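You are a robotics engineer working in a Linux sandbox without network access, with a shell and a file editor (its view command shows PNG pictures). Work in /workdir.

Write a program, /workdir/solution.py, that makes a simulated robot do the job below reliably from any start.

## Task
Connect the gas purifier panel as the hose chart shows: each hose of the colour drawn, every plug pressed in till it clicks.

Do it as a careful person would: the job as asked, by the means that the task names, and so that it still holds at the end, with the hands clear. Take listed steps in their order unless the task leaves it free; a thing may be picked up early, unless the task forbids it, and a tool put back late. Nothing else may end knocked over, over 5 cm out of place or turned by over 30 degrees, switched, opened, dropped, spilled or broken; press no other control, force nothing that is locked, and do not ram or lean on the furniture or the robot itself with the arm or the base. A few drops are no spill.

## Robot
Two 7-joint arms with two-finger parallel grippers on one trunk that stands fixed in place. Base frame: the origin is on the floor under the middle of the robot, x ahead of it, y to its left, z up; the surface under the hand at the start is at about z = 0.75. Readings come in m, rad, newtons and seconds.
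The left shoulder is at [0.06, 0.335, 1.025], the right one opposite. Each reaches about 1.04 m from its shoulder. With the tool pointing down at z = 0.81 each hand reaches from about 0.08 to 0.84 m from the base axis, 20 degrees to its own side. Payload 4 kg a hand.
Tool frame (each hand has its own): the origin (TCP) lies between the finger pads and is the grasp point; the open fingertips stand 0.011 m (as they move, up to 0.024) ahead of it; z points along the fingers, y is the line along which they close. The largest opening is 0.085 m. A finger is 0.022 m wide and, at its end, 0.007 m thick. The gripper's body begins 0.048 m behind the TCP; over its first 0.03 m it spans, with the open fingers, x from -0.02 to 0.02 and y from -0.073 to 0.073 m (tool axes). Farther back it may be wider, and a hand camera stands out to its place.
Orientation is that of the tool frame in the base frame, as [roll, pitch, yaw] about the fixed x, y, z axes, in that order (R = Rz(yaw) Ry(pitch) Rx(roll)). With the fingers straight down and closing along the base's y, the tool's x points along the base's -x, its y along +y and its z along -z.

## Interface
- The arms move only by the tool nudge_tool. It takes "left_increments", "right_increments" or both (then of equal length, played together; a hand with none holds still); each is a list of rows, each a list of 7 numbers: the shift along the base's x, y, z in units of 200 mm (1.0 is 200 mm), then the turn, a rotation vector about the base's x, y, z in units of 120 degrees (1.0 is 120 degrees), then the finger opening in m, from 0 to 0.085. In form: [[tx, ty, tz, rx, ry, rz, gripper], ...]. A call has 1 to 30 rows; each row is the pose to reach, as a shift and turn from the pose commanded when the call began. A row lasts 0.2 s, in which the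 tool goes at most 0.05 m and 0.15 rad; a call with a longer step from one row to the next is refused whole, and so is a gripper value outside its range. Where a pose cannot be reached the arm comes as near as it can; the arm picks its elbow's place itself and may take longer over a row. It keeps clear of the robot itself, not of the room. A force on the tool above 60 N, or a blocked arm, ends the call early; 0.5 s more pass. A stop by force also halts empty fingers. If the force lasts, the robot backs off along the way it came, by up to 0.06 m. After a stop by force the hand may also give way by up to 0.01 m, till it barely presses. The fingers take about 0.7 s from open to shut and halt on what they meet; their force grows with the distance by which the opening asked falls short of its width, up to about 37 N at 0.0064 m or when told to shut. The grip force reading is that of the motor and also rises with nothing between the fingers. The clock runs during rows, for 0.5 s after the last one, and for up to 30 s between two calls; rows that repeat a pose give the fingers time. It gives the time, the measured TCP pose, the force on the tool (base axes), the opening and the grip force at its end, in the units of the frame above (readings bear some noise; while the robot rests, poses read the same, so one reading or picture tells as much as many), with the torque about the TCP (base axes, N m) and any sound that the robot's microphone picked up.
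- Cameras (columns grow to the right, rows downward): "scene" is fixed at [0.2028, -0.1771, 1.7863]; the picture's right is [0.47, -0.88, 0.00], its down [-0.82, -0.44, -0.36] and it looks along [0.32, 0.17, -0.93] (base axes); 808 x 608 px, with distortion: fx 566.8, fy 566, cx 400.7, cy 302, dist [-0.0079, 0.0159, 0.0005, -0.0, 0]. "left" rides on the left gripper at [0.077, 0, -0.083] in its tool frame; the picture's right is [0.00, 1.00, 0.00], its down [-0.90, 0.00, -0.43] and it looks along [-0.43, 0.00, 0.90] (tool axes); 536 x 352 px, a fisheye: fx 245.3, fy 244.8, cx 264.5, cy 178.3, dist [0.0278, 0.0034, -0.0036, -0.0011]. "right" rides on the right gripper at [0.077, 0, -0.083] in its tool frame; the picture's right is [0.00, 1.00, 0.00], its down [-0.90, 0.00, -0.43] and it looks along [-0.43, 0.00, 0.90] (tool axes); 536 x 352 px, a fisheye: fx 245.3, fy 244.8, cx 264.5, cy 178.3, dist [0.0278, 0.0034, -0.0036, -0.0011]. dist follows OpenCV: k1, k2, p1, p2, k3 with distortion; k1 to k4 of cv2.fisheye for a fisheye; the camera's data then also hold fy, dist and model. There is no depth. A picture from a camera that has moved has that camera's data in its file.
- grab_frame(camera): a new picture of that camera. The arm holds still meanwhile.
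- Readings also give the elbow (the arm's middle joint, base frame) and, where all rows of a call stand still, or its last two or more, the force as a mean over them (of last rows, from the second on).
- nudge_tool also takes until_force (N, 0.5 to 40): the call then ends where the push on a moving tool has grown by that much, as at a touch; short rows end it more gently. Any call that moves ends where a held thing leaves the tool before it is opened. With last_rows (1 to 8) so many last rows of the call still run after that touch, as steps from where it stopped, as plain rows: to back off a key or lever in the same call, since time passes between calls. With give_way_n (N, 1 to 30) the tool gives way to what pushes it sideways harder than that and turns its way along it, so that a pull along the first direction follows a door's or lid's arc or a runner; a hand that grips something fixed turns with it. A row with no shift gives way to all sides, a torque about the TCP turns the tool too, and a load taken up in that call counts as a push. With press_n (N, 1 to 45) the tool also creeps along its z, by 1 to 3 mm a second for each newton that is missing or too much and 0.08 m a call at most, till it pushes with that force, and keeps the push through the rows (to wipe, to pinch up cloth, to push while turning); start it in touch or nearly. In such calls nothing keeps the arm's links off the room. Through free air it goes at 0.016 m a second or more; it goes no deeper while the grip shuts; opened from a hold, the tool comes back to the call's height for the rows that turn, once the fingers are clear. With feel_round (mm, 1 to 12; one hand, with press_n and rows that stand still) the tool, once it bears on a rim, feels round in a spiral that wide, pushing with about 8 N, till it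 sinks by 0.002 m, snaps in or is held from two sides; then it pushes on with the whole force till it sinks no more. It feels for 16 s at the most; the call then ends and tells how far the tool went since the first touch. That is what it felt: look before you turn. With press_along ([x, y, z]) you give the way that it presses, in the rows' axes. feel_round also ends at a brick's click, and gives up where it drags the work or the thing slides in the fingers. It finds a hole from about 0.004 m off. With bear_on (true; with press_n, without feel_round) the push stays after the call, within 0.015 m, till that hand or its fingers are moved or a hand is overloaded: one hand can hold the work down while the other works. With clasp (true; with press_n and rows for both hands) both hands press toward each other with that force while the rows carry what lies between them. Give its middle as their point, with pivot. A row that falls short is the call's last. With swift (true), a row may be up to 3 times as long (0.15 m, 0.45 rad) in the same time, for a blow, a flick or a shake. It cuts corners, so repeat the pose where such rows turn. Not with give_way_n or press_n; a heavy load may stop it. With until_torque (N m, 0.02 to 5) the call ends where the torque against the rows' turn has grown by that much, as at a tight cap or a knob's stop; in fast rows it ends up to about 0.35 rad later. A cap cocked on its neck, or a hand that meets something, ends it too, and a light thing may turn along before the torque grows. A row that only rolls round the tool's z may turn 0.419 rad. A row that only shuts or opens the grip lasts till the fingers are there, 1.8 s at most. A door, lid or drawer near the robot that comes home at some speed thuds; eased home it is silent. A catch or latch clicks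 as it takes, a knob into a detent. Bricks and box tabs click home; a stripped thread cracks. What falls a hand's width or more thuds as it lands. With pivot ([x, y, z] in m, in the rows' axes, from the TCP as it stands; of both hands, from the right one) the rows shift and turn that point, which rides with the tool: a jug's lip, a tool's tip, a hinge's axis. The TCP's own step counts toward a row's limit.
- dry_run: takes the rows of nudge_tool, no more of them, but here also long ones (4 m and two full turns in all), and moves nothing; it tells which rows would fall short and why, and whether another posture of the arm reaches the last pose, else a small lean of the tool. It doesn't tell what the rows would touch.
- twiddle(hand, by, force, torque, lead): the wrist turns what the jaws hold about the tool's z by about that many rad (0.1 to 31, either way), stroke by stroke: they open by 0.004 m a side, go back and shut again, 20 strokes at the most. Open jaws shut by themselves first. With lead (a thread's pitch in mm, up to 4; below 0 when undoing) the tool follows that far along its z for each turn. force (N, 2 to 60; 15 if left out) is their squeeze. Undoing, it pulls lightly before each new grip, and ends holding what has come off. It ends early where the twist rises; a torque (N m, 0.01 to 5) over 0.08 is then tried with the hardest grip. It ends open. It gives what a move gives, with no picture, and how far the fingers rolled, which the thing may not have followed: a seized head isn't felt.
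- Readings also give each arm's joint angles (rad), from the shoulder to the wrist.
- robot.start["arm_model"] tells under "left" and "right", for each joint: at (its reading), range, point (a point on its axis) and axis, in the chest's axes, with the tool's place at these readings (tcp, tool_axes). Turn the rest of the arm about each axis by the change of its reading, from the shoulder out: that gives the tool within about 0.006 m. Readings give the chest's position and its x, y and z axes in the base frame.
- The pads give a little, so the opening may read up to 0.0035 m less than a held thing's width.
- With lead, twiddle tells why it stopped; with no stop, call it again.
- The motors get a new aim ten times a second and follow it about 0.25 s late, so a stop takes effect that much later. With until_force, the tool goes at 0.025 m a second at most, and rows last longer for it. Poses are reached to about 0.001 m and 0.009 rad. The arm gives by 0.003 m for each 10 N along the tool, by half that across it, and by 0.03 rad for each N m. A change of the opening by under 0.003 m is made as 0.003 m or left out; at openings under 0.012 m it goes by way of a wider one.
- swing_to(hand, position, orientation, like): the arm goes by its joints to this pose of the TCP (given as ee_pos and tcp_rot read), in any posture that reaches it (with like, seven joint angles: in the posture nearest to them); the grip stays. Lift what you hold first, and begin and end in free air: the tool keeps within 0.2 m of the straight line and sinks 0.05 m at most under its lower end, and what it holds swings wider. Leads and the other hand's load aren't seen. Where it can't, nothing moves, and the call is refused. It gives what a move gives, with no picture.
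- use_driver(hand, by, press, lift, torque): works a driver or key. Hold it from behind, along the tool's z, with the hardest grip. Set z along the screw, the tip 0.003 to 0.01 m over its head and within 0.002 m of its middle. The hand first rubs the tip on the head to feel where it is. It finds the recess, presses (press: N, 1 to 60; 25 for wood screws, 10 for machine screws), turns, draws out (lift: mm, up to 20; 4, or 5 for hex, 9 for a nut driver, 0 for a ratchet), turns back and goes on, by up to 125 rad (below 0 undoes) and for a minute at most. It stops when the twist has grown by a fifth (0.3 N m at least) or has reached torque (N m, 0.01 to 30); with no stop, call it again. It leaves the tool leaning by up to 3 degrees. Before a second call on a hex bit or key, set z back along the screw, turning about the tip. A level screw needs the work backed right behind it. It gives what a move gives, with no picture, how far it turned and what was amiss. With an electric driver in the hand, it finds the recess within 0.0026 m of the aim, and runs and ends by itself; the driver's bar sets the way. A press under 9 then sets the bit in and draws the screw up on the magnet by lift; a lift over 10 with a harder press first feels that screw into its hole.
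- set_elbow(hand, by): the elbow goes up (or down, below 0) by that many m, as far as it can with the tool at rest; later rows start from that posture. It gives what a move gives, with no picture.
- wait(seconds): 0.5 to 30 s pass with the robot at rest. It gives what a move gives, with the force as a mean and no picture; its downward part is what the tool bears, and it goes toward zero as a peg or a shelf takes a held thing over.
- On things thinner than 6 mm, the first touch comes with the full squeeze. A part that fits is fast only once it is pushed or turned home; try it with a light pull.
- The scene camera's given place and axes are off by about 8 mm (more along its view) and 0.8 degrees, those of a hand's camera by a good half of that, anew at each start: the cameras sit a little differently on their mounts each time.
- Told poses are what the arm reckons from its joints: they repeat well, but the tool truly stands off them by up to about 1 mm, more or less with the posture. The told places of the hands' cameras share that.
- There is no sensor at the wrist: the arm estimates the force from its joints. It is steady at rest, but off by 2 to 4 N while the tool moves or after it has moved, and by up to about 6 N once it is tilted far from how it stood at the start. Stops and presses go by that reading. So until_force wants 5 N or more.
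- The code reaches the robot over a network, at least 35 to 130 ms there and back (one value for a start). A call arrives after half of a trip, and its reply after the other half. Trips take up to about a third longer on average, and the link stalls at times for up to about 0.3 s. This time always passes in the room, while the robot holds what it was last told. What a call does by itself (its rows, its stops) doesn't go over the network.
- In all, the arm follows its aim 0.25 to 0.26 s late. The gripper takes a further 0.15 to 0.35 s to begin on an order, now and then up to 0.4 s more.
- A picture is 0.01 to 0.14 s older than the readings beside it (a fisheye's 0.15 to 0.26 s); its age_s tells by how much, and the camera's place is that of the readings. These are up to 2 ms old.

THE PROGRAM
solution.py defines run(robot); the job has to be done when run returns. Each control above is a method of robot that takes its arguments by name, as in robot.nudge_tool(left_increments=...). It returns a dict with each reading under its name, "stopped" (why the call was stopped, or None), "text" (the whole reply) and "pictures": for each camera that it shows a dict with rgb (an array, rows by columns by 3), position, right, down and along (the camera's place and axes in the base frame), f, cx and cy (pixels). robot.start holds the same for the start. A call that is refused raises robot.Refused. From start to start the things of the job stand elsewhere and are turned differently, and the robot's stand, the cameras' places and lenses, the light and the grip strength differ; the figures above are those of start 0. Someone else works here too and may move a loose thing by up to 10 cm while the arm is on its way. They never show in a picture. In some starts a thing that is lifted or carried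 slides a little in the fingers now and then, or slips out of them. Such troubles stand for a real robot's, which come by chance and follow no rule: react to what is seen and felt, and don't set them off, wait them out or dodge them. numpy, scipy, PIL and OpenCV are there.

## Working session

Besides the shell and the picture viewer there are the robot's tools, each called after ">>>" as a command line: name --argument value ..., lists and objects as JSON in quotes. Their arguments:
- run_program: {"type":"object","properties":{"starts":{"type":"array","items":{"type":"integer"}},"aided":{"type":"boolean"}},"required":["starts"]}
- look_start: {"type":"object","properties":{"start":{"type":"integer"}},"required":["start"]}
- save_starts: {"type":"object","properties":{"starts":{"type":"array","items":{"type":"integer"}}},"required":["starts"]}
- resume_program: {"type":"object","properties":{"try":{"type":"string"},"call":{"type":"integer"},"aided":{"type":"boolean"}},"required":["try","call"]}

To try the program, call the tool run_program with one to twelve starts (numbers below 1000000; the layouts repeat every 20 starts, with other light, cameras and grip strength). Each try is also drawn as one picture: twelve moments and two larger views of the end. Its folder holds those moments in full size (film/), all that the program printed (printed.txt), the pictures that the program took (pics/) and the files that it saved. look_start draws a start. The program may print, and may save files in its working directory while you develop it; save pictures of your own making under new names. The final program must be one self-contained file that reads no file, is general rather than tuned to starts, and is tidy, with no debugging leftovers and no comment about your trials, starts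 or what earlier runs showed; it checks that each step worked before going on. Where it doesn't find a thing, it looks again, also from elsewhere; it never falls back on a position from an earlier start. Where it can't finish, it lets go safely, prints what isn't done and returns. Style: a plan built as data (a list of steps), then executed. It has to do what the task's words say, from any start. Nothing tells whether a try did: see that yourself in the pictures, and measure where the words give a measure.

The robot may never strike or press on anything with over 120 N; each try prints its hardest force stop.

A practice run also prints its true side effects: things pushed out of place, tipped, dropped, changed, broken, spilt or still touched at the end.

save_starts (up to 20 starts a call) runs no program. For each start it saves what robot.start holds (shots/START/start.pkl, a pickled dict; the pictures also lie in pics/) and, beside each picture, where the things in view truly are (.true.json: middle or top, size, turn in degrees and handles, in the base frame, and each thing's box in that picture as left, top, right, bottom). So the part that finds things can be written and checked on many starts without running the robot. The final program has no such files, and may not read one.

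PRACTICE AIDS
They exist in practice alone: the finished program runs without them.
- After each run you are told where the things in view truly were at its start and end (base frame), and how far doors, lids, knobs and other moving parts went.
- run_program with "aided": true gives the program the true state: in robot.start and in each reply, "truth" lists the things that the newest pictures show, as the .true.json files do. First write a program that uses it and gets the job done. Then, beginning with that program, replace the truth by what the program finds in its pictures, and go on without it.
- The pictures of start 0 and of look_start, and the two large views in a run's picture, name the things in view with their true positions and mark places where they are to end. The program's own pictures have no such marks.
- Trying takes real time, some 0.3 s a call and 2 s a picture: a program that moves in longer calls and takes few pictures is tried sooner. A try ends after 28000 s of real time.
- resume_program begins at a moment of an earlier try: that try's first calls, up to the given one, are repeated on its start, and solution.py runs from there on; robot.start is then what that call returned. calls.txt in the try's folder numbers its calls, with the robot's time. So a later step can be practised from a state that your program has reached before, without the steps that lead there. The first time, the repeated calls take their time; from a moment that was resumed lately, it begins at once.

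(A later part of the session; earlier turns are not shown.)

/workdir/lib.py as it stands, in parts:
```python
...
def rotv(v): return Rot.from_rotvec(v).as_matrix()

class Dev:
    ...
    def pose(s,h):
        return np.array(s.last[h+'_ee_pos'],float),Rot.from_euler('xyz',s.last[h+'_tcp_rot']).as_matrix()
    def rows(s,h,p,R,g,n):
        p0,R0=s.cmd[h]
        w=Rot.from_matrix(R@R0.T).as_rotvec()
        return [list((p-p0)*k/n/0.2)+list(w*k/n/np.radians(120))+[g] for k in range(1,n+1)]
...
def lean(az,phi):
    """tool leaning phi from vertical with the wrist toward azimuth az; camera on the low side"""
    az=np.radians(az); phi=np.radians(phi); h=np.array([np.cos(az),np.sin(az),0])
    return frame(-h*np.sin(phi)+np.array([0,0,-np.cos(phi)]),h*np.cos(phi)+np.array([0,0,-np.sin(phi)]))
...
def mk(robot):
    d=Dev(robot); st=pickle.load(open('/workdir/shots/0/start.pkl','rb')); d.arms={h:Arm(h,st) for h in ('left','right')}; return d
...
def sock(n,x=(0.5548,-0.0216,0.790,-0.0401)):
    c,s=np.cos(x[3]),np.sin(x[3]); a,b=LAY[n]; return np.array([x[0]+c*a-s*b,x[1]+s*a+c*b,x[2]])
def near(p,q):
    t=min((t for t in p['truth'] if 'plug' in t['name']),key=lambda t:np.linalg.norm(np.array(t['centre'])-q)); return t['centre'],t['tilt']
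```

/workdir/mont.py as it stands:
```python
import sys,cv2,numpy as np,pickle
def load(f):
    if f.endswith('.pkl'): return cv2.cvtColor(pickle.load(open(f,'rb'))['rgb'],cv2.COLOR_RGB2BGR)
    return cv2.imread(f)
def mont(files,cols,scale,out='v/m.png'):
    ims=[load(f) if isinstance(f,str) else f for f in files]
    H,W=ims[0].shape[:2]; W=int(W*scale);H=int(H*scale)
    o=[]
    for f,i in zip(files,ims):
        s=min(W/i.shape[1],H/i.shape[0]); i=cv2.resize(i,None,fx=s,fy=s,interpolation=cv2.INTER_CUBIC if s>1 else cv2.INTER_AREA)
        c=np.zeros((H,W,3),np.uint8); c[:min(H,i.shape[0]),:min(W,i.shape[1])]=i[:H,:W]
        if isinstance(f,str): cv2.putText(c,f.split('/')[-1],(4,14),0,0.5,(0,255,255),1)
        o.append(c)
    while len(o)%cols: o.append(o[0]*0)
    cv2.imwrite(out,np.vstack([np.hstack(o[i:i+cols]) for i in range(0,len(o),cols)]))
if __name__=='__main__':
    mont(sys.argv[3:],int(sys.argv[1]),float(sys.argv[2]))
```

View /workdir/v/m.png

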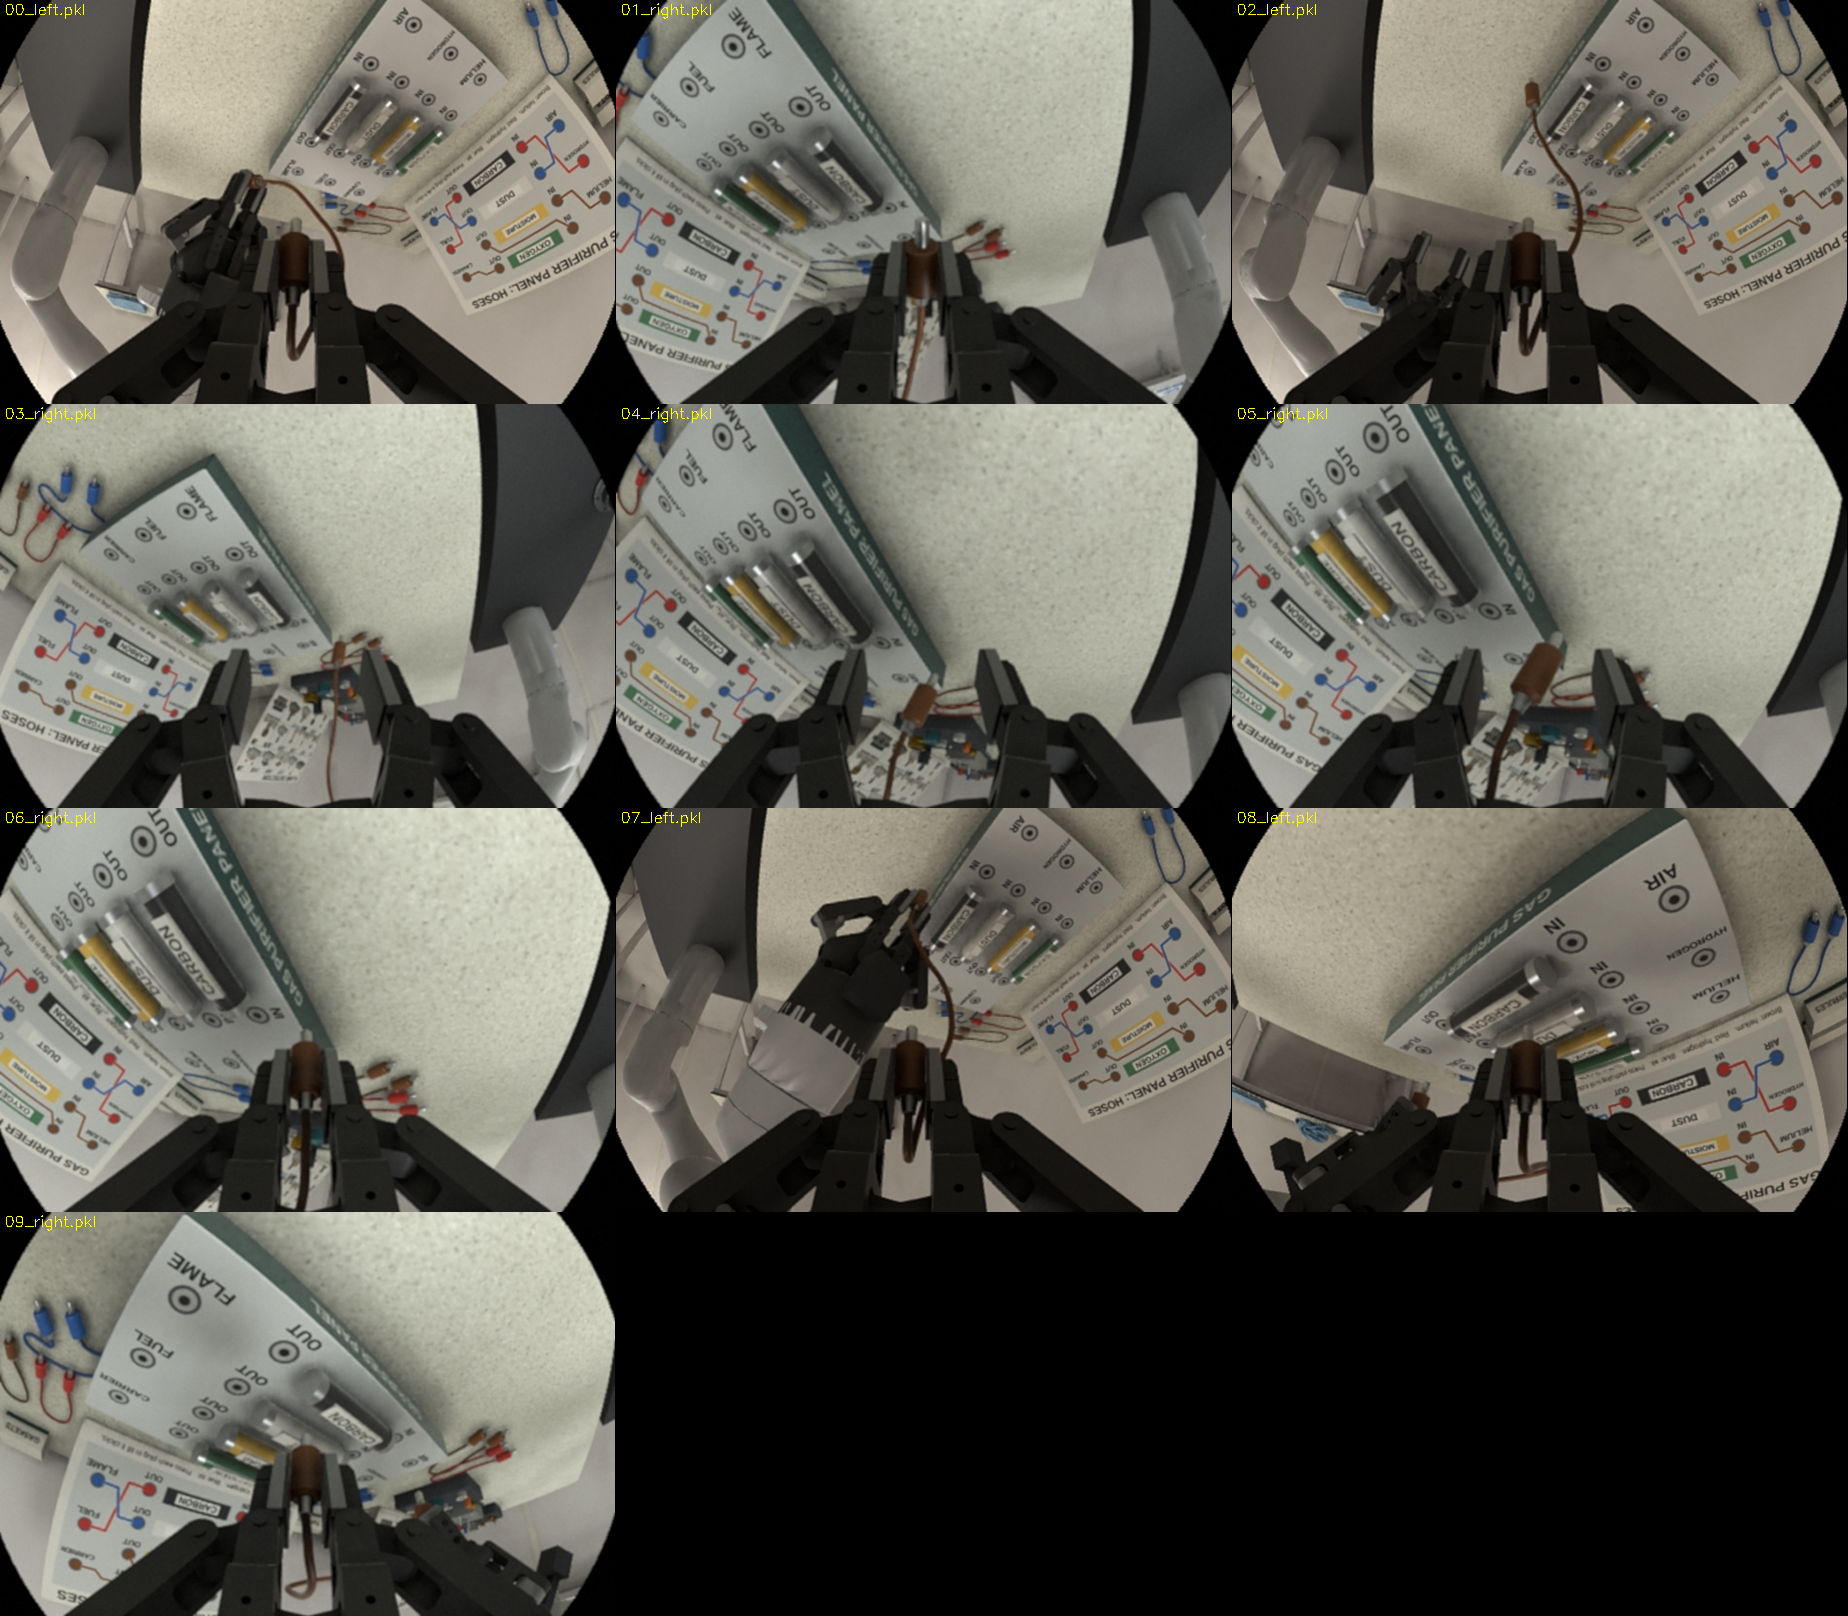

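```bash
cd /workdir; cat > exp.py <<'E'
def run(robot):
    d=mk(robot); d.grip['right']=0; d.grip['left']=0; S=sock('O1')
    tip=np.array([9.78e-03,0,4.303e-02]); R0=lean(160,24)
    def rep(tag,r,t0):
        print(tag,r['t'],'real',round(time.time()-t0,1),np.round((np.array(r['left_ee_pos'])+R0@tip-S)*1000,1),r['left_contact_force'],near(r,S),r['stopped'],r.get('heard'),[l for l in r['text'].split('\n') if not l.startswith(('t:','left_','right_','chest','left joints','right joints'))])
    def mv(p,R,n=None,**kw):
        t0=time.time()
        r=d.last=robot.nudge_tool(left_increments=d.rows('left',p,R,0,n or 2),**kw)
        d.cmd['left']=(p,R); rep('mv',r,t0); return r
    for off in ((0.002,0),(0,0.003),(0.005,0)):
        p=S+[off[0],off[1],0]-R0@tip
        mv(p+[0,0,0.002],R0,3)
        t0=time.time()
        r=d.last=robot.nudge_tool(left_increments=[[0]*7]*5,press_n=26,feel_round=6,press_along=[0,0,-1]); rep('FEEL %s'%(off,),r,t0)
        t0=time.time()
        r=d.last=robot.nudge_tool(left_increments=[[0]*7]*2); rep('still',r,t0)
        d.cmd['left']=d.pose('left')
        r=mv(S-R0@tip+[0,0,0.012],R0,4); print('   out',(R0.T@(np.array(near(r,S)[0])-r['left_ee_pos'])).round(4))
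E
cat lib.py exp.py > solution.py
```

```text
(no output)
```

>>> resume_program --try "009_start6" --call 55 --aided true

```text
start 6: the program ran to its end; ended at 105 s after 12 calls; force stops 0; side effects: hose brown1 a is still touched; hose brown1 b is still touched; picture: runs/013_start6/film.png
truly, at the start (base frame, m): brown gas hose middle [0.471, 0.266, 0.753]; brown hose plug middle [0.39, 0.238, 0.757], turned -59.0 degrees; brown hose plug middle [0.412, 0.204, 0.757], turned -58.0 degrees; brown gas hose middle [0.487, -0.267, 0.753]; brown hose plug middle [0.402, -0.263, 0.757], turned -79.0 degrees; brown hose plug middle [0.409, -0.303, 0.757], turned -79.0 degrees; brown gas hose middle [0.769, -0.331, 0.753]; brown hose plug middle [0.684, -0.322, 0.757], turned -82.0 degrees; brown hose plug middle [0.689, -0.362, 0.757], turned -83.0 degrees; red gas hose middle [0.477, 0.311, 0.755]; red hose plug middle [0.39, 0.323, 0.757], turned -85.0 degrees; red hose plug middle [0.4, 0.278, 0.758], turned -81.0 degrees; red gas hose middle [0.772, -0.254, 0.753]; red hose plug middle [0.688, -0.237, 0.757], turned -88.0 degrees; red hose plug middle [0.69, -0.277, 0.757], turned -88.0 degrees; blue gas hose middle [0.733, 0.247, 0.753]
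truly, at the end (base frame, m): brown gas hose middle [0.661, -0.178, 0.867]; brown hose plug middle [0.63, -0.103, 0.826], turned -130.0 degrees; brown hose plug middle [0.634, -0.248, 0.839], turned 22.0 degrees; brown gas hose middle [0.769, -0.331, 0.753]; brown hose plug middle [0.684, -0.322, 0.757], turned -82.0 degrees; brown hose plug middle [0.689, -0.362, 0.757], turned -83.0 degrees; red gas hose middle [0.772, -0.254, 0.753]; red hose plug middle [0.688, -0.237, 0.757], turned -88.0 degrees; red hose plug middle [0.69, -0.277, 0.757], turned -88.0 degrees; blue gas hose middle [0.733, 0.247, 0.753]; blue gas hose middle [0.652, -0.247, 0.753]; blue hose plug middle [0.59, -0.244, 0.757], turned -61.0 degrees; blue hose plug middle [0.61, -0.278, 0.757], turned -61.0 degrees; gas purifier panel middle [0.555, -0.022, 0.782], turned -92.0 degrees; hose chart middle [0.86, 0.005, 0.883], turned -90.0 degrees; carton of gaskets middle [0.92, -0.31, 0.77], turned -90.0 degrees
mv 73.0 real 4.5 [ 2.8 -0.4  1.9] [-1.4, -1.7, 0.7] ([0.632, -0.103, 0.815], 0) None None []
FEEL (0.002, 0) 78.9 real 23.1 [ -0.4  -0.1 -13. ] [-0.1, -1.7, 0.6] ([0.629, -0.103, 0.801], 1) stopped in row 5 (left hand): it sank and bears again, or is held from two sides; the commanded pose is now the measured one snap ['the left tool went since the first touch: [-0.0031, -0.0002, -0.0124]', 'heard: snap', 'stopped in row 5 (left hand): it sank and bears again, or is held from two sides; the commanded pose is now the measured one']
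still 79.9 real 3.8 [ -0.4  -0.1 -13. ] [-0.1, -1.8, 0.9] ([0.629, -0.103, 0.801], 1) None None []
mv 81.5 real 5.9 [ 0.6 -0.4 11.7] [0.3, -2.5, -0.7] ([0.63, -0.103, 0.825], 1) None pop ['heard: pop']
   out [ 0.0005 -0.0001  0.0217]
mv 82.7 real 3.5 [0.1 3.1 1.5] [0.2, -1.2, 1.1] ([0.629, -0.1, 0.815], 1) None None []
FEEL (0, 0.003) 90.3 real 21.8 [ -0.4  -0.1 -13.6] [0.1, -2.3, 0.0] ([0.63, -0.103, 0.801], 1) stopped in row 5 (left hand): it sank and bears again, or is held from two sides; the commanded pose is now the measured one snap ['the left tool went since the first touch: [-0.0006, -0.0029, -0.0126]', 'heard: snap', 'stopped in row 5 (left hand): it sank and bears again, or is held from two sides; the commanded pose is now the measured one']
still 91.3 real 2.9 [ -0.4  -0.1 -13.6] [0.0, -2.1, -0.1] ([0.63, -0.103, 0.801], 1) None None []
mv 92.8 real 3.9 [ 0.   0.2 11.6] [-0.9, -2.4, -0.6] ([0.629, -0.102, 0.826], 1) None pop ['heard: pop']
   out [0.0006 0.0002 0.0204]
mv 94.0 real 4.5 [5.6 0.  1.4] [-0.7, -2.1, 0.7] ([0.635, -0.103, 0.816], 1) None None []
FEEL (0.005, 0) 102.4 real 30.8 [  0.3   0.5 -13.8] [-0.3, -2.8, 0.1] ([0.63, -0.103, 0.801], 1) stopped in row 5 (left hand): it sank and bears again, or is held from two sides; the commanded pose is now the measured one snap ['the left tool went since the first touch: [-0.0056, 0.0008, -0.0124]', 'heard: snap', 'stopped in row 5 (left hand): it sank and bears again, or is held from two sides; the commanded pose is now the measured one']
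still 103.4 real 3.8 [  0.3   0.6 -13.8] [-0.4, -2.7, 0.3] ([0.63, -0.103, 0.801], 1) None None []
mv 105.0 real 6.6 [ 0.3 -0.5 11.8] [0.5, -1.6, -2.1] ([0.63, -0.103, 0.826], 1) None pop ['heard: pop']
   out [-0.0001  0.0001  0.0209]
```

```bash
cd /workdir; cat > exp.py <<'E'
def run(robot):
    d=mk(robot); d.grip['right']=0; d.grip['left']=0; S=sock('O1')
    tip=np.array([9.78e-03,0,4.303e-02])
    def rep(tag,r,t0):
        p,R=d.pose('left')
        print(tag,r['t'],'real',round(time.time()-t0,1),np.round((p+R@tip-S)*1000,1),r['left_contact_force'],near(r,S),r['stopped'],r.get('heard'))
    def mv(p,R,n=None,**kw):
        t0=time.time()
        r=d.last=robot.nudge_tool(left_increments=d.rows('left',p,R,0,n or 2),**kw)
        d.cmd['left']=(p,R); rep('mv',r,t0); return r
    for off,tilt,w in (((-0.007,0),0,10),((0,0.002),7,8),((0,0.002),-7,8),((0.002,0),13,8),((0.002,0),-13,8)):
        R0=lean(160,24+tilt)
        p=S+[off[0],off[1],0]-R0@tip
        mv(p+[0,0,0.003],R0,3)
        t0=time.time()
        r=d.last=robot.nudge_tool(left_increments=[[0]*7]*5,press_n=26,feel_round=w,press_along=[0,0,-1]); rep('FEEL %s %s'%(off,tilt),r,t0)
        d.cmd['left']=d.pose('left')
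        r=mv(d.cmd['left'][0]+[0,0,0.026],R0,4); print('   out',(R0.T@(np.array(near(r,S)[0])-r['left_ee_pos'])).round(4))
E
cat lib.py exp.py > solution.py
```

```text
(no output)
```

>>> resume_program --try "009_start6" --call 55 --aided true

```text
start 6: the program crashed; ended at 125 s after 13 calls; force stops 0; side effects: hose brown1 a is still touched; hose brown1 b is still touched; picture: runs/014_start6/film.png
truly, at the start (base frame, m): brown gas hose middle [0.471, 0.266, 0.753]; brown hose plug middle [0.39, 0.238, 0.757], turned -59.0 degrees; brown hose plug middle [0.412, 0.204, 0.757], turned -58.0 degrees; brown gas hose middle [0.487, -0.267, 0.753]; brown hose plug middle [0.402, -0.263, 0.757], turned -79.0 degrees; brown hose plug middle [0.409, -0.303, 0.757], turned -79.0 degrees; brown gas hose middle [0.769, -0.331, 0.753]; brown hose plug middle [0.684, -0.322, 0.757], turned -82.0 degrees; brown hose plug middle [0.689, -0.362, 0.757], turned -83.0 degrees; red gas hose middle [0.477, 0.311, 0.755]; red hose plug middle [0.39, 0.323, 0.757], turned -85.0 degrees; red hose plug middle [0.4, 0.278, 0.758], turned -81.0 degrees; red gas hose middle [0.772, -0.254, 0.753]; red hose plug middle [0.688, -0.237, 0.757], turned -88.0 degrees; red hose plug middle [0.69, -0.277, 0.757], turned -88.0 degrees; blue gas hose middle [0.733, 0.247, 0.753]
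truly, at the end (base frame, m): brown gas hose middle [0.652, -0.172, 0.873]; brown hose plug middle [0.621, -0.1, 0.832], turned -128.0 degrees; brown hose plug middle [0.634, -0.248, 0.839], turned 22.0 degrees; brown gas hose middle [0.769, -0.331, 0.753]; brown hose plug middle [0.684, -0.322, 0.757], turned -82.0 degrees; brown hose plug middle [0.689, -0.362, 0.757], turned -83.0 degrees; red gas hose middle [0.772, -0.254, 0.753]; red hose plug middle [0.688, -0.237, 0.757], turned -88.0 degrees; red hose plug middle [0.69, -0.277, 0.757], turned -88.0 degrees; blue gas hose middle [0.733, 0.247, 0.753]; blue gas hose middle [0.652, -0.247, 0.753]; blue hose plug middle [0.59, -0.244, 0.757], turned -61.0 degrees; blue hose plug middle [0.61, -0.278, 0.757], turned -61.0 degrees; gas purifier panel middle [0.555, -0.022, 0.782], turned -92.0 degrees; hose chart middle [0.86, 0.005, 0.883], turned -90.0 degrees; carton of gaskets middle [0.92, -0.31, 0.77], turned -90.0 degrees
7] ([0.623, -0.103, 0.816], 0) None None
FEEL (-0.007, 0) 0 80.8 real 22.4 [  1.5  -0.2 -12.9] [-0.3, -3.1, 0.1] ([0.63, -0.103, 0.801], 1) stopped in row 5 (left hand): it sank and bears again, or is held from two sides; the commanded pose is now the measured one snap
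mv 82.2 real 5.8 [ 0.7 -0.8 13.1] [0.1, -2.7, -1.2] ([0.63, -0.104, 0.827], 2) None pop
   out [ 0.0004 -0.0006  0.0211]
mv 83.4 real 5.5 [0.2 1.8 3.3] [-0.8, -3.1, -0.5] ([0.627, -0.1, 0.817], 5) None None
FEEL (0, 0.002) 7 87.7 real 13.7 [ 2.2 -0.7 -7.2] [-2.0, -2.1, 1.5] ([0.628, -0.102, 0.806], 5) stopped in row 5 (left hand): it sank and bears again, or is held from two sides; the commanded pose is now the measured one None
mv 89.1 real 4.0 [ 1.7 -0.4 17.8] [-0.9, -3.2, -1.7] ([0.628, -0.102, 0.832], 4) None None
   out [0.0001 0.     0.0206]
mv 90.4 real 5.2 [0.  2.  1.8] [0.3, -2.1, 0.0] ([0.632, -0.102, 0.816], 10) None None
FEEL (0, 0.002) -7 104.8 real 41.9 [ 1.1 -0.5 -8.8] [0.4, -1.4, 0.6] ([0.631, -0.103, 0.805], 4) stopped in row 5 (left hand): it sank and bears again, or is held from two sides; the commanded pose is now the measured one None
mv 106.2 real 6.8 [-3.   0.9 16. ] [-0.3, -0.9, -1.0] ([0.629, -0.103, 0.83], 9) None None
   out [ 0.0005 -0.0003  0.0207]
mv 107.7 real 6.6 [ 2.2 -0.2  2.8] [-1.6, -3.7, -1.4] ([0.626, -0.101, 0.817], 11) None None
FEEL (0.002, 0) 13 123.4 real 56.1 [ 2.1 -0.5 -2.1] [-3.7, -2.3, 2.7] ([0.622, -0.1, 0.81], 20) stopped in row 5 (left hand): it sank and bears again, or is held from two sides; the commanded pose is now the measured one None
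mv 125.0 real 7.4 [-2.8  0.9 18.6] [-2.5, -3.6, -1.0] ([0.621, -0.1, 0.832], 11) None None
   out [ 0.0006 -0.0001  0.0207]
Traceback (most recent call last):
  File "solution.py", line 131, in run
    mv(p+[0,0,0.003],R0,3)
    ~~^^^^^^^^^^^^^^^^^^^^
  File "solution.py", line 126, in mv
    r=d.last=robot.nudge_tool(left_increments=d.rows('left',p,R,0,n or 2),**kw)
             ~~~~~~~~~~~~~~~~^^^^^^^^^^^^^^^^^^^^^^^^^^^^^^^^^^^^^^^^^^^^^^^^^^
Refused: row 1 steps farther than a row can; nothing moved
```

```bash
cd /workdir; cat > exp.py <<'E'
def run(robot):
    d=mk(robot); d.grip['right']=0; d.grip['left']=0; S=sock('O1')
    tip=np.array([9.78e-03,0,4.303e-02])
    def rep(tag,r,t0):
        p,R=d.pose('left')
        print(tag,r['t'],'real',round(time.time()-t0,1),np.round((p+R@tip-S)*1000,1),'lean',round(np.degrees(np.arccos(-R[2,2])),1),r['left_contact_force'],r['left_moment'],near(r,S),(r['stopped'] or '')[28:60],r.get('heard'))
    def mv(p,R,n=None,**kw):
        t0=time.time()
        r=d.last=robot.nudge_tool(left_increments=d.rows('left',p,R,0,n or 2),**kw)
        d.cmd['left']=(p,R); rep('mv',r,t0); return r
    for off,tilt in (((0,0.001),8),((0,0.001),-8)):
        R0=lean(160,24+tilt)
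        p=S+[off[0],off[1],0]-R0@tip
        mv(p+[0,0,0.003],R0,4)
        t0=time.time()
        r=d.last=robot.nudge_tool(left_increments=[[0]*7]*2,press_n=26,feel_round=7,press_along=[0,0,-1]); rep('FEEL %s %s'%(off,tilt),r,t0)
        for a in (3,-3,-3,-3,-3) if tilt>0 else (-3,3,3,3,3):
            p,R=d.pose('left'); w=R[:,1]*np.radians(a)/np.radians(120)
            w*=np.sign((rotv(R[:,1]*0.01)@R)[2,2]-R[2,2])
            t0=time.time()
            r=d.last=robot.nudge_tool(left_increments=[[0,0,0,*(w*k),0] for k in (0.5,1,1,1)],press_n=26,press_along=[0,0,-1],pivot=list(S+[0,0,-0.003]-p)); rep('wob %s'%a,r,t0)
            if r.get('heard'): break
        d.cmd['left']=d.pose('left')
        r=mv(d.cmd['left'][0]+[0,0,0.026],d.cmd['left'][1],4); print('   out',(d.cmd['left'][1].T@(np.array(near(r,S)[0])-r['left_ee_pos'])).round(4))
E
cat lib.py exp.py > solution.py
```

```text
(no output)
```

>>> resume_program --try "009_start6" --call 55 --aided true

```text
start 6: the program ran to its end; ended at 115 s after 14 calls; force stops 0; side effects: hose brown1 a is still touched; hose brown1 b is still touched; picture: runs/015_start6/film.png
truly, at the start (base frame, m): brown gas hose middle [0.471, 0.266, 0.753]; brown hose plug middle [0.39, 0.238, 0.757], turned -59.0 degrees; brown hose plug middle [0.412, 0.204, 0.757], turned -58.0 degrees; brown gas hose middle [0.487, -0.267, 0.753]; brown hose plug middle [0.402, -0.263, 0.757], turned -79.0 degrees; brown hose plug middle [0.409, -0.303, 0.757], turned -79.0 degrees; brown gas hose middle [0.769, -0.331, 0.753]; brown hose plug middle [0.684, -0.322, 0.757], turned -82.0 degrees; brown hose plug middle [0.689, -0.362, 0.757], turned -83.0 degrees; red gas hose middle [0.477, 0.311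, 0.755]; red hose plug middle [0.39, 0.323, 0.757], turned -85.0 degrees; red hose plug middle [0.4, 0.278, 0.758], turned -81.0 degrees; red gas hose middle [0.772, -0.254, 0.753]; red hose plug middle [0.688, -0.237, 0.757], turned -88.0 degrees; red hose plug middle [0.69, -0.277, 0.757], turned -88.0 degrees; blue gas hose middle [0.733, 0.247, 0.753]
truly, at the end (base frame, m): brown gas hose middle [0.66, -0.178, 0.856]; brown hose plug middle [0.63, -0.103, 0.801], turned -128.0 degrees; brown hose plug middle [0.634, -0.248, 0.839], turned 22.0 degrees; brown gas hose middle [0.769, -0.331, 0.753]; brown hose plug middle [0.684, -0.322, 0.757], turned -82.0 degrees; brown hose plug middle [0.689, -0.362, 0.757], turned -83.0 degrees; red gas hose middle [0.772, -0.254, 0.753]; red hose plug middle [0.688, -0.237, 0.757], turned -88.0 degrees; red hose plug middle [0.69, -0.277, 0.757], turned -88.0 degrees; blue gas hose middle [0.733, 0.247, 0.753]; blue gas hose middle [0.652, -0.247, 0.753]; blue hose plug middle [0.59, -0.244, 0.757], turned -61.0 degrees; blue hose plug middle [0.61, -0.278, 0.757], turned -61.0 degrees; gas purifier panel middle [0.555, -0.022, 0.782], turned -92.0 degrees; hose chart middle [0.86, 0.005, 0.883], turned -90.0 degrees; carton of gaskets middle [0.92, -0.31, 0.77], turned -90.0 degrees
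mv 73.3 real 6.5 [0.4 0.7 3.4] lean 32.1 [-1.2, -3.7, -1.1] [0.34, -0.26, 0.03] ([0.627, -0.101, 0.817], 8)  None
FEEL (0, 0.001) 8 82.3 real 27.9 [ 1.9 -0.4 -5.4] lean 36.1 [1.1, -4.7, -0.9] [0.42, -0.02, 0.2] ([0.626, -0.102, 0.808], 10) : it sank and bears again, or is None
wob 3 83.7 real 4.8 [ 3.6 -1.3 -5.1] lean 40.3 [-8.1, 2.2, 21.9] [0.36, -0.24, 0.29] ([0.626, -0.102, 0.808], 10)  None
wob -3 85.1 real 6.0 [ 4.6 -2.  -8.1] lean 37.4 [-7.6, 2.4, 24.3] [0.33, -0.26, 0.31] ([0.628, -0.102, 0.805], 4)  None
wob -3 86.6 real 6.2 [  4.7  -2.1 -12.7] lean 34.4 [-7.9, 3.6, 25.1] [0.24, -0.32, 0.18] ([0.63, -0.103, 0.801], 0)  snap
mv 88.0 real 5.4 [  4.3  -1.9 -12.7] lean 33.4 [6.4, -7.5, -7.2] [0.14, -0.33, 0.14] ([0.63, -0.103, 0.801], 0)  None
   out [ 0.0006 -0.0001  0.0209]
mv 89.4 real 6.4 [ -2.    0.4 -12.4] lean 15.3 [-0.1, -3.0, 6.4] [0.07, -0.16, -0.01] ([0.631, -0.103, 0.801], 5)  None
FEEL (0, 0.001) -8 106.3 real 55.0 [ -2.5   0.9 -12.8] lean 16.2 [0.5, -6.1, 6.2] [-0.14, -0.14, -0.18] ([0.63, -0.103, 0.801], 1)  None
wob -3 107.7 real 6.8 [ -2.8   0.8 -12.6] lean 13.6 [-7.9, -0.8, 25.8] [0.09, -0.31, -0.06] ([0.631, -0.103, 0.801], 3)  None
wob 3 109.1 real 6.1 [ -2.3   0.8 -12.9] lean 16.6 [-5.2, -1.9, 25.6] [0.26, 0.13, -0.03] ([0.63, -0.103, 0.801], 1)  None
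wob 3 110.5 real 4.0 [ -1.6   0.4 -13.2] lean 19.1 [-6.6, -1.3, 25.9] [0.34, 0.2, -0.1] ([0.63, -0.103, 0.801], 0)  None
wob 3 112.0 real 4.8 [ -0.5   0.2 -13.6] lean 22.4 [-6.6, -2.1, 25.5] [0.38, -0.16, 0.13] ([0.63, -0.103, 0.801], 1)  None
wob 3 113.4 real 4.0 [  0.5  -0.1 -13.5] lean 25.7 [-4.0, -2.7, 25.4] [0.18, -0.14, 0.12] ([0.629, -0.103, 0.801], 1)  None
mv 114.8 real 5.0 [  0.3   0.  -13.4] lean 25.0 [8.3, -13.2, -7.8] [-0.2, -0.4, 0.05] ([0.63, -0.103, 0.801], 1)  None
   out [-0.0005 -0.0008  0.021 ]
```

```bash
cd /workdir; cat shots/3/pics/*left.true.json | head -60; ls shots/3/pics runs/009_start6/pics; cat runs/009_start6/pics/*left.json | head -30; python3 - <<'E'
import pickle
s=pickle.load(open('shots/3/start.pkl','rb')); print(s.keys()); print({k:v for k,v in s['pictures']['left'].items() if k!='rgb'})
E
python3 mont.py 4 0.9 shots/{0,1,2,3,4,5,6,7}/pics/*{left,right}.png
```

```text
{"time_s": 0.0, "things": [{"name": "brown gas hose", "centre": [0.526, 0.02, 0.753], "corners": [[0.463, 0.035, 0.757], [0.557, -0.019, 0.752], [0.576, 0.009, 0.752], [0.484, 0.069, 0.757]], "top_z": 0.757, "box": [244, 70, 289, 100]}, {"name": "brown hose plug", "centre": [0.466, 0.081, 0.758], "size": [0.015, 0.015, 0.046], "yaw": -122.0, "tilt": 93, "foot_top_z": [0.749, 0.768], "box": [286, 58, 305, 84]}, {"name": "brown hose plug", "centre": [0.445, 0.047, 0.757], "size": [0.015, 0.015, 0.046], "yaw": -122.0, "tilt": 90, "foot_top_z": [0.75, 0.765], "box": [264, 45, 285, 71]}, {"name": "brown gas hose", "centre": [0.543, -0.323, 0.753], "corners": [[0.482, -0.343, 0.757], [0.505, -0.376, 0.757], [0.591, -0.31, 0.752], [0.572, -0.281, 0.752]], "top_z": 0.757, "box": [63, 90, 113, 150]}, {"name": "brown hose plug", "centre": [0.464, -0.356, 0.757], "size": [0.015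, 0.015, 0.046], "yaw": -54.0, "tilt": 90, "foot_top_z": [0.75, 0.765], "box": [61, 77, 80, 101]}, {"name": "brown hose plug", "centre": [0.488, -0.389, 0.757], "size": [0.015, 0.015, 0.046], "yaw": -54.0, "tilt": 90, "foot_top_z": [0.75, 0.765], "box": [53, 91, 70, 114]}, {"name": "brown gas hose", "centre": [0.791, -0.39, 0.753], "corners": [[0.729, -0.374, 0.758], [0.731, -0.414, 0.757], [0.839, -0.404, 0.752], [0.838, -0.37, 0.752]], "top_z": 0.758, "box": [79, 204, 108, 243]}, {"name": "brown hose plug", "centre": [0.707, -0.376, 0.758], "size": [0.015, 0.015, 0.046], "yaw": -86.0, "tilt": 89, "foot_top_z": [0.75, 0.765], "box": [83, 187, 93, 205]}, {"name": "brown hose plug", "centre": [0.709, -0.416, 0.757], "size": [0.015, 0.015, 0.046], "yaw": -87.0, "tilt": 90, "foot_top_z": [0.75, 0.765], "box": [72, 187, 81, 205]}, {"name": "red gas hose", "centre": [0.627, 0.192, 0.753], "corners": [[0.563, 0.198, 0.757], [0.663, 0.158, 0.752], [0.676, 0.189, 0.752], [0.579, 0.235, 0.757]], "top_z": 0.757, "box": [328, 131, 377, 189]}, {"name": "red hose plug", "centre": [0.558, 0.244, 0.757], "size": [0.015, 0.015, 0.046], "yaw": -113.0, "tilt": 90, "foot_top_z": [0.75, 0.765], "box": [373, 118, 390, 143]}, {"name": "red hose plug", "centre": [0.543, 0.207, 0.757], "size": [0.015, 0.015, 0.046], "yaw": -114.0, "tilt": 90, "foot_top_z": [0.75, 0.765], "box": [355, 108, 373, 134]}, {"name": "red gas hose", "centre": [0.815, -0.301, 0.753], "corners": [[0.751, -0.288, 0.757], [0.757, -0.327, 0.757], [0.864, -0.313, 0.752], [0.864, -0.284, 0.752]], "top_z": 0.757, "box": [110, 214, 137, 253]}, {"name": "red hose plug", "centre": [0.73, -0.291, 0.757], "size": [0.015, 0.015, 0.046], "yaw": -81.0, "tilt": 90, "foot_top_z": [0.75, 0.765], "box": [114, 197, 125, 215]}, {"name": "red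 hose plug", "centre": [0.736, -0.331, 0.757], "size": [0.015, 0.015, 0.046], "yaw": -82.0, "tilt": 90, "foot_top_z": [0.75, 0.765], "box": [101, 199, 111, 217]}, {"name": "blue gas hose", "centre": [0.789, 0.175, 0.753], "corners": [[0.726, 0.16, 0.757], [0.835, 0.154, 0.752], [0.836, 0.187, 0.752], [0.73, 0.2, 0.757]], "top_z": 0.757, "box": [314, 211, 347, 253]}]}runs/009_start6/pics:
064_scene.json
064_scene.png
068_left.json
068_left.png
069_right.json
069_right.png
070_scene.json
070_scene.png
085_left.json
085_left.png
086_right.json
086_right.png
087_scene.json
087_scene.png

shots/3/pics:
000_left.json
000_left.png
000_left.true.json
000_right.json
000_right.png
000_right.true.json
000_scene.json
000_scene.png
000_scene.true.json
{"position": [0.5236, -0.0658, 0.8818], "right": [0.3403, 0.9403, -0.0051], "down": [0.6149, -0.2185, 0.7578], "along": [0.7114, -0.2611, -0.6525], "f": 245.3, "cx": 264.5, "cy": 178.3, "fy": 244.8, "dist": [0.0278, 0.0034, -0.0036, -0.0011], "model": "fisheye", "age_s": 0.23}{"position": [0.5238, -0.0653, 0.8687], "right": [0.3389, 0.9408, -0.0032], "down": [0.61, -0.2172, 0.7621], "along": [0.7162, -0.2603, -0.6476], "f": 245.3, "cx": 264.5, "cy": 178.3, "fy": 244.8, "dist": [0.0278, 0.0034, -0.0036, -0.0011], "model": "fisheye", "age_s": 0.251}dict_keys(['stopped', 'text', 't', 'left_ee_pos', 'left_tcp_rot', 'left_contact_force', 'left_moment', 'left_width', 'left_finger_force', 'left_joint angles', 'left_elbow', 'right_ee_pos', 'right_tcp_rot', 'right_contact_force', 'right_moment', 'right_width', 'right_finger_force', 'right_joint angles', 'right_elbow', 'chest position', 'chest axes', 'pictures', 'arm_model'])
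{'position': array([0.4639, 0.0375, 1.1612]), 'right': array([3.0e-04, 1.0e+00, 1.3e-03]), 'down': array([ 9.028e-01, -8.000e-04,  4.301e-01]), 'along': array([ 0.4301,  0.001 , -0.9028]), 'f': 245.3, 'cx': 264.5, 'cy': 178.3, 'fy': 244.8, 'dist': array([ 0.0278,  0.0034, -0.0036, -0.0011]), 'model': 'fisheye', 'age_s': 0.202}
```

View /workdir/v/m.png

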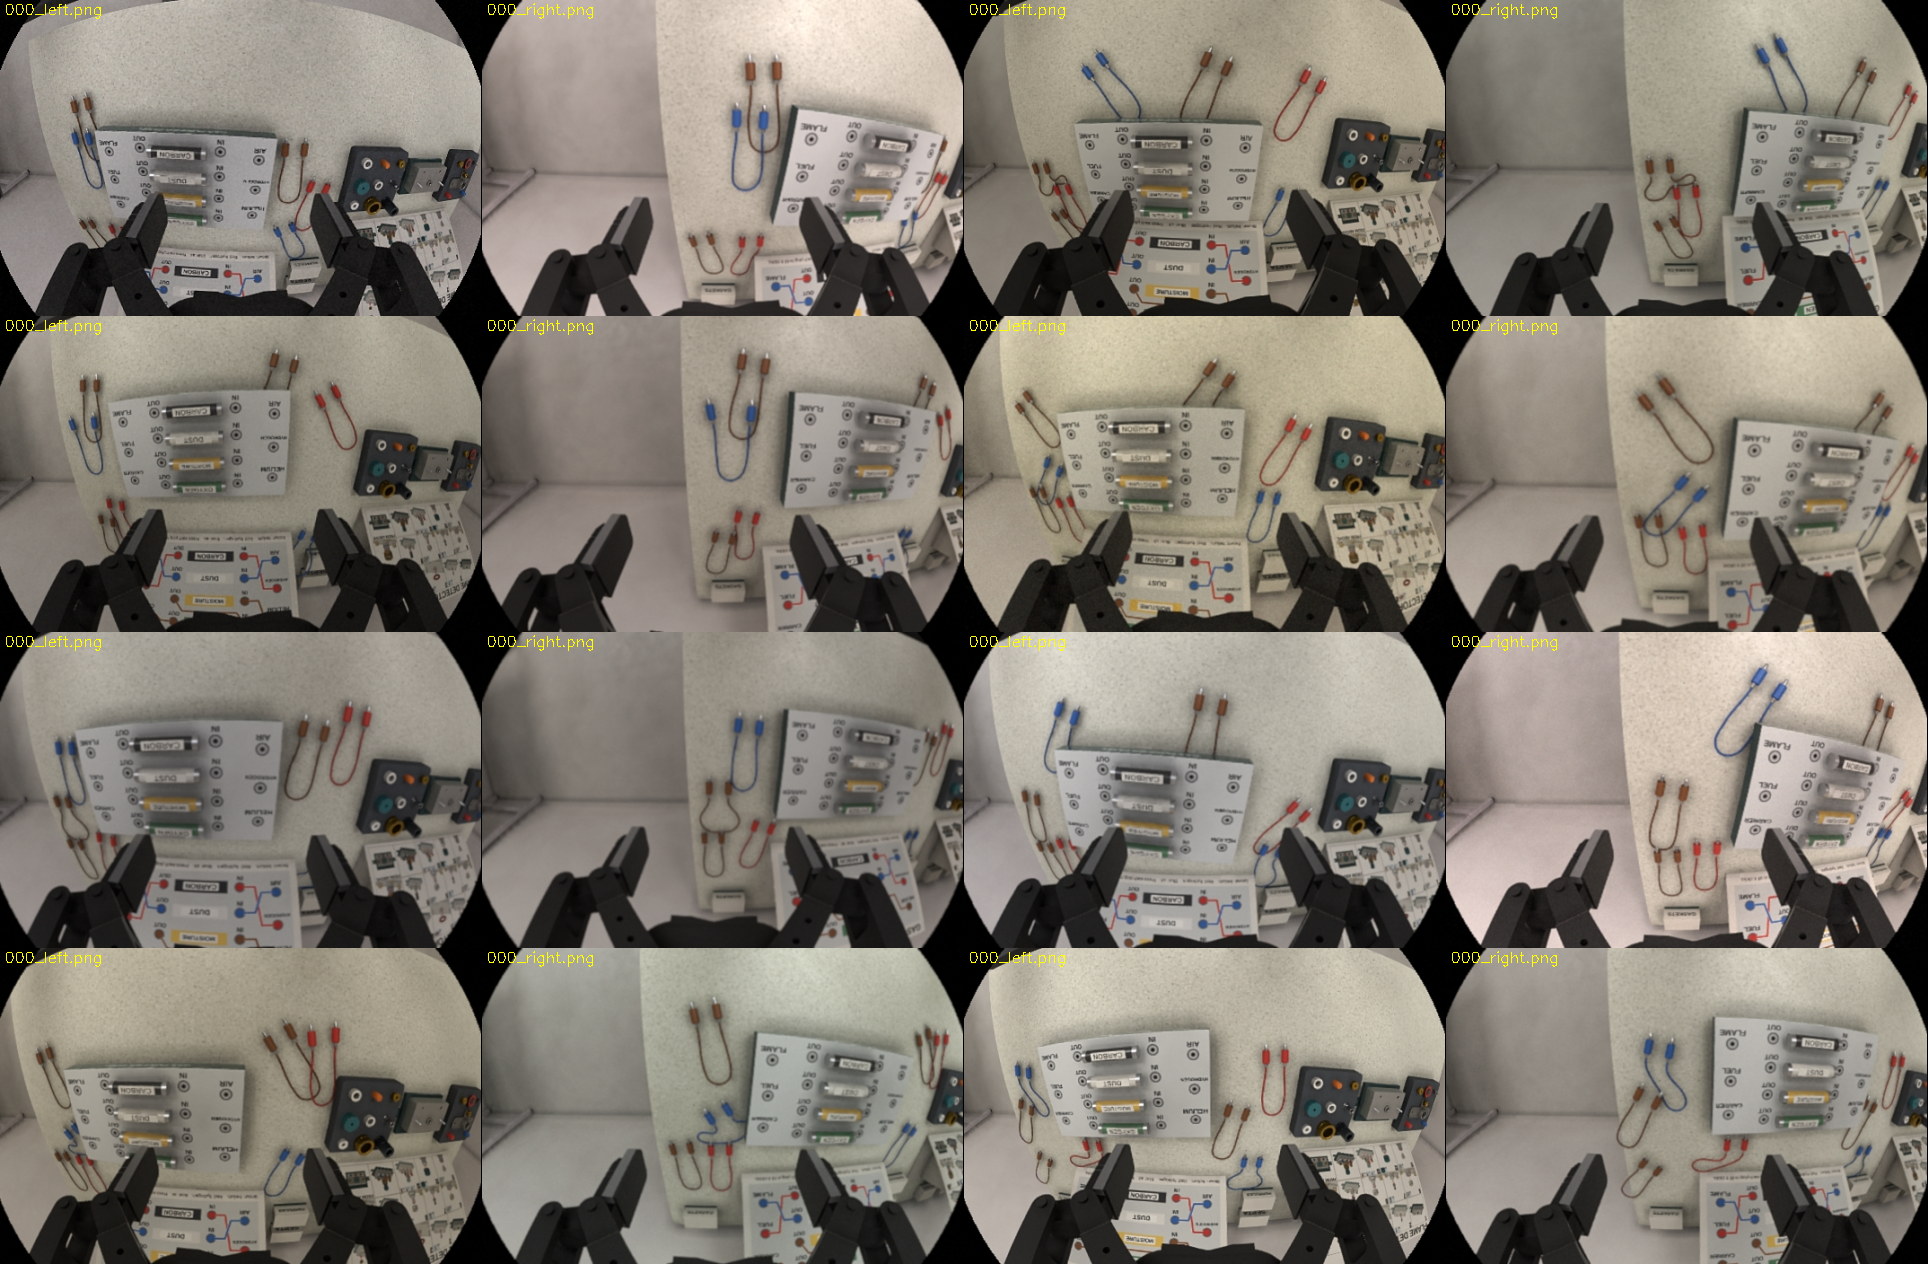

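```bash
cd /workdir; cat > lay.py <<'E'
import json,glob,numpy as np,cv2
ims=[]
for s in range(20):
    T={}
    for f in glob.glob(f'shots/{s}/pics/*.true.json'):
        for t in json.load(open(f))['things']: T[(t['name'],tuple(t.get('centre',t.get('top',[0]))))]=t
    im=np.full((400,480,3),255,np.uint8); P=lambda x,y:(int(240-y*450),int(400-(x-0.2)*450))
    for t in T.values():
        c=t['centre']; col={'bro':(40,70,120),'red':(0,0,255),'blu':(255,0,0)}.get(t['name'][:3],(0,0,0))
        if 'corners' in t: cv2.polylines(im,[np.array([P(*q[:2]) for q in t['corners']])],True,col,1)
        elif 'plug' in t['name']: cv2.circle(im,P(*c[:2]),4,col,-1)
        else:
            a=np.radians(t['yaw']); w,d=t['size'][:2]; u=np.array([np.cos(a),np.sin(a)]);v=np.array([-u[1],u[0]])
            cv2.polylines(im,[np.array([P(*(c[:2]+u*w/2*i+v*d/2*j)) for i,j in((1,1),(1,-1),(-1,-1),(-1,1))])],True,col,1)
            if s in(0,7): print(t)
    cv2.putText(im,str(s),(5,20),0,0.7,(0,0,0),2); ims.append(im)
cv2.imwrite('v/m.png',np.vstack([np.hstack(ims[i:i+4]) for i in range(0,20,4)]))
E
python3 lay.py
```

```text
(no output)
```

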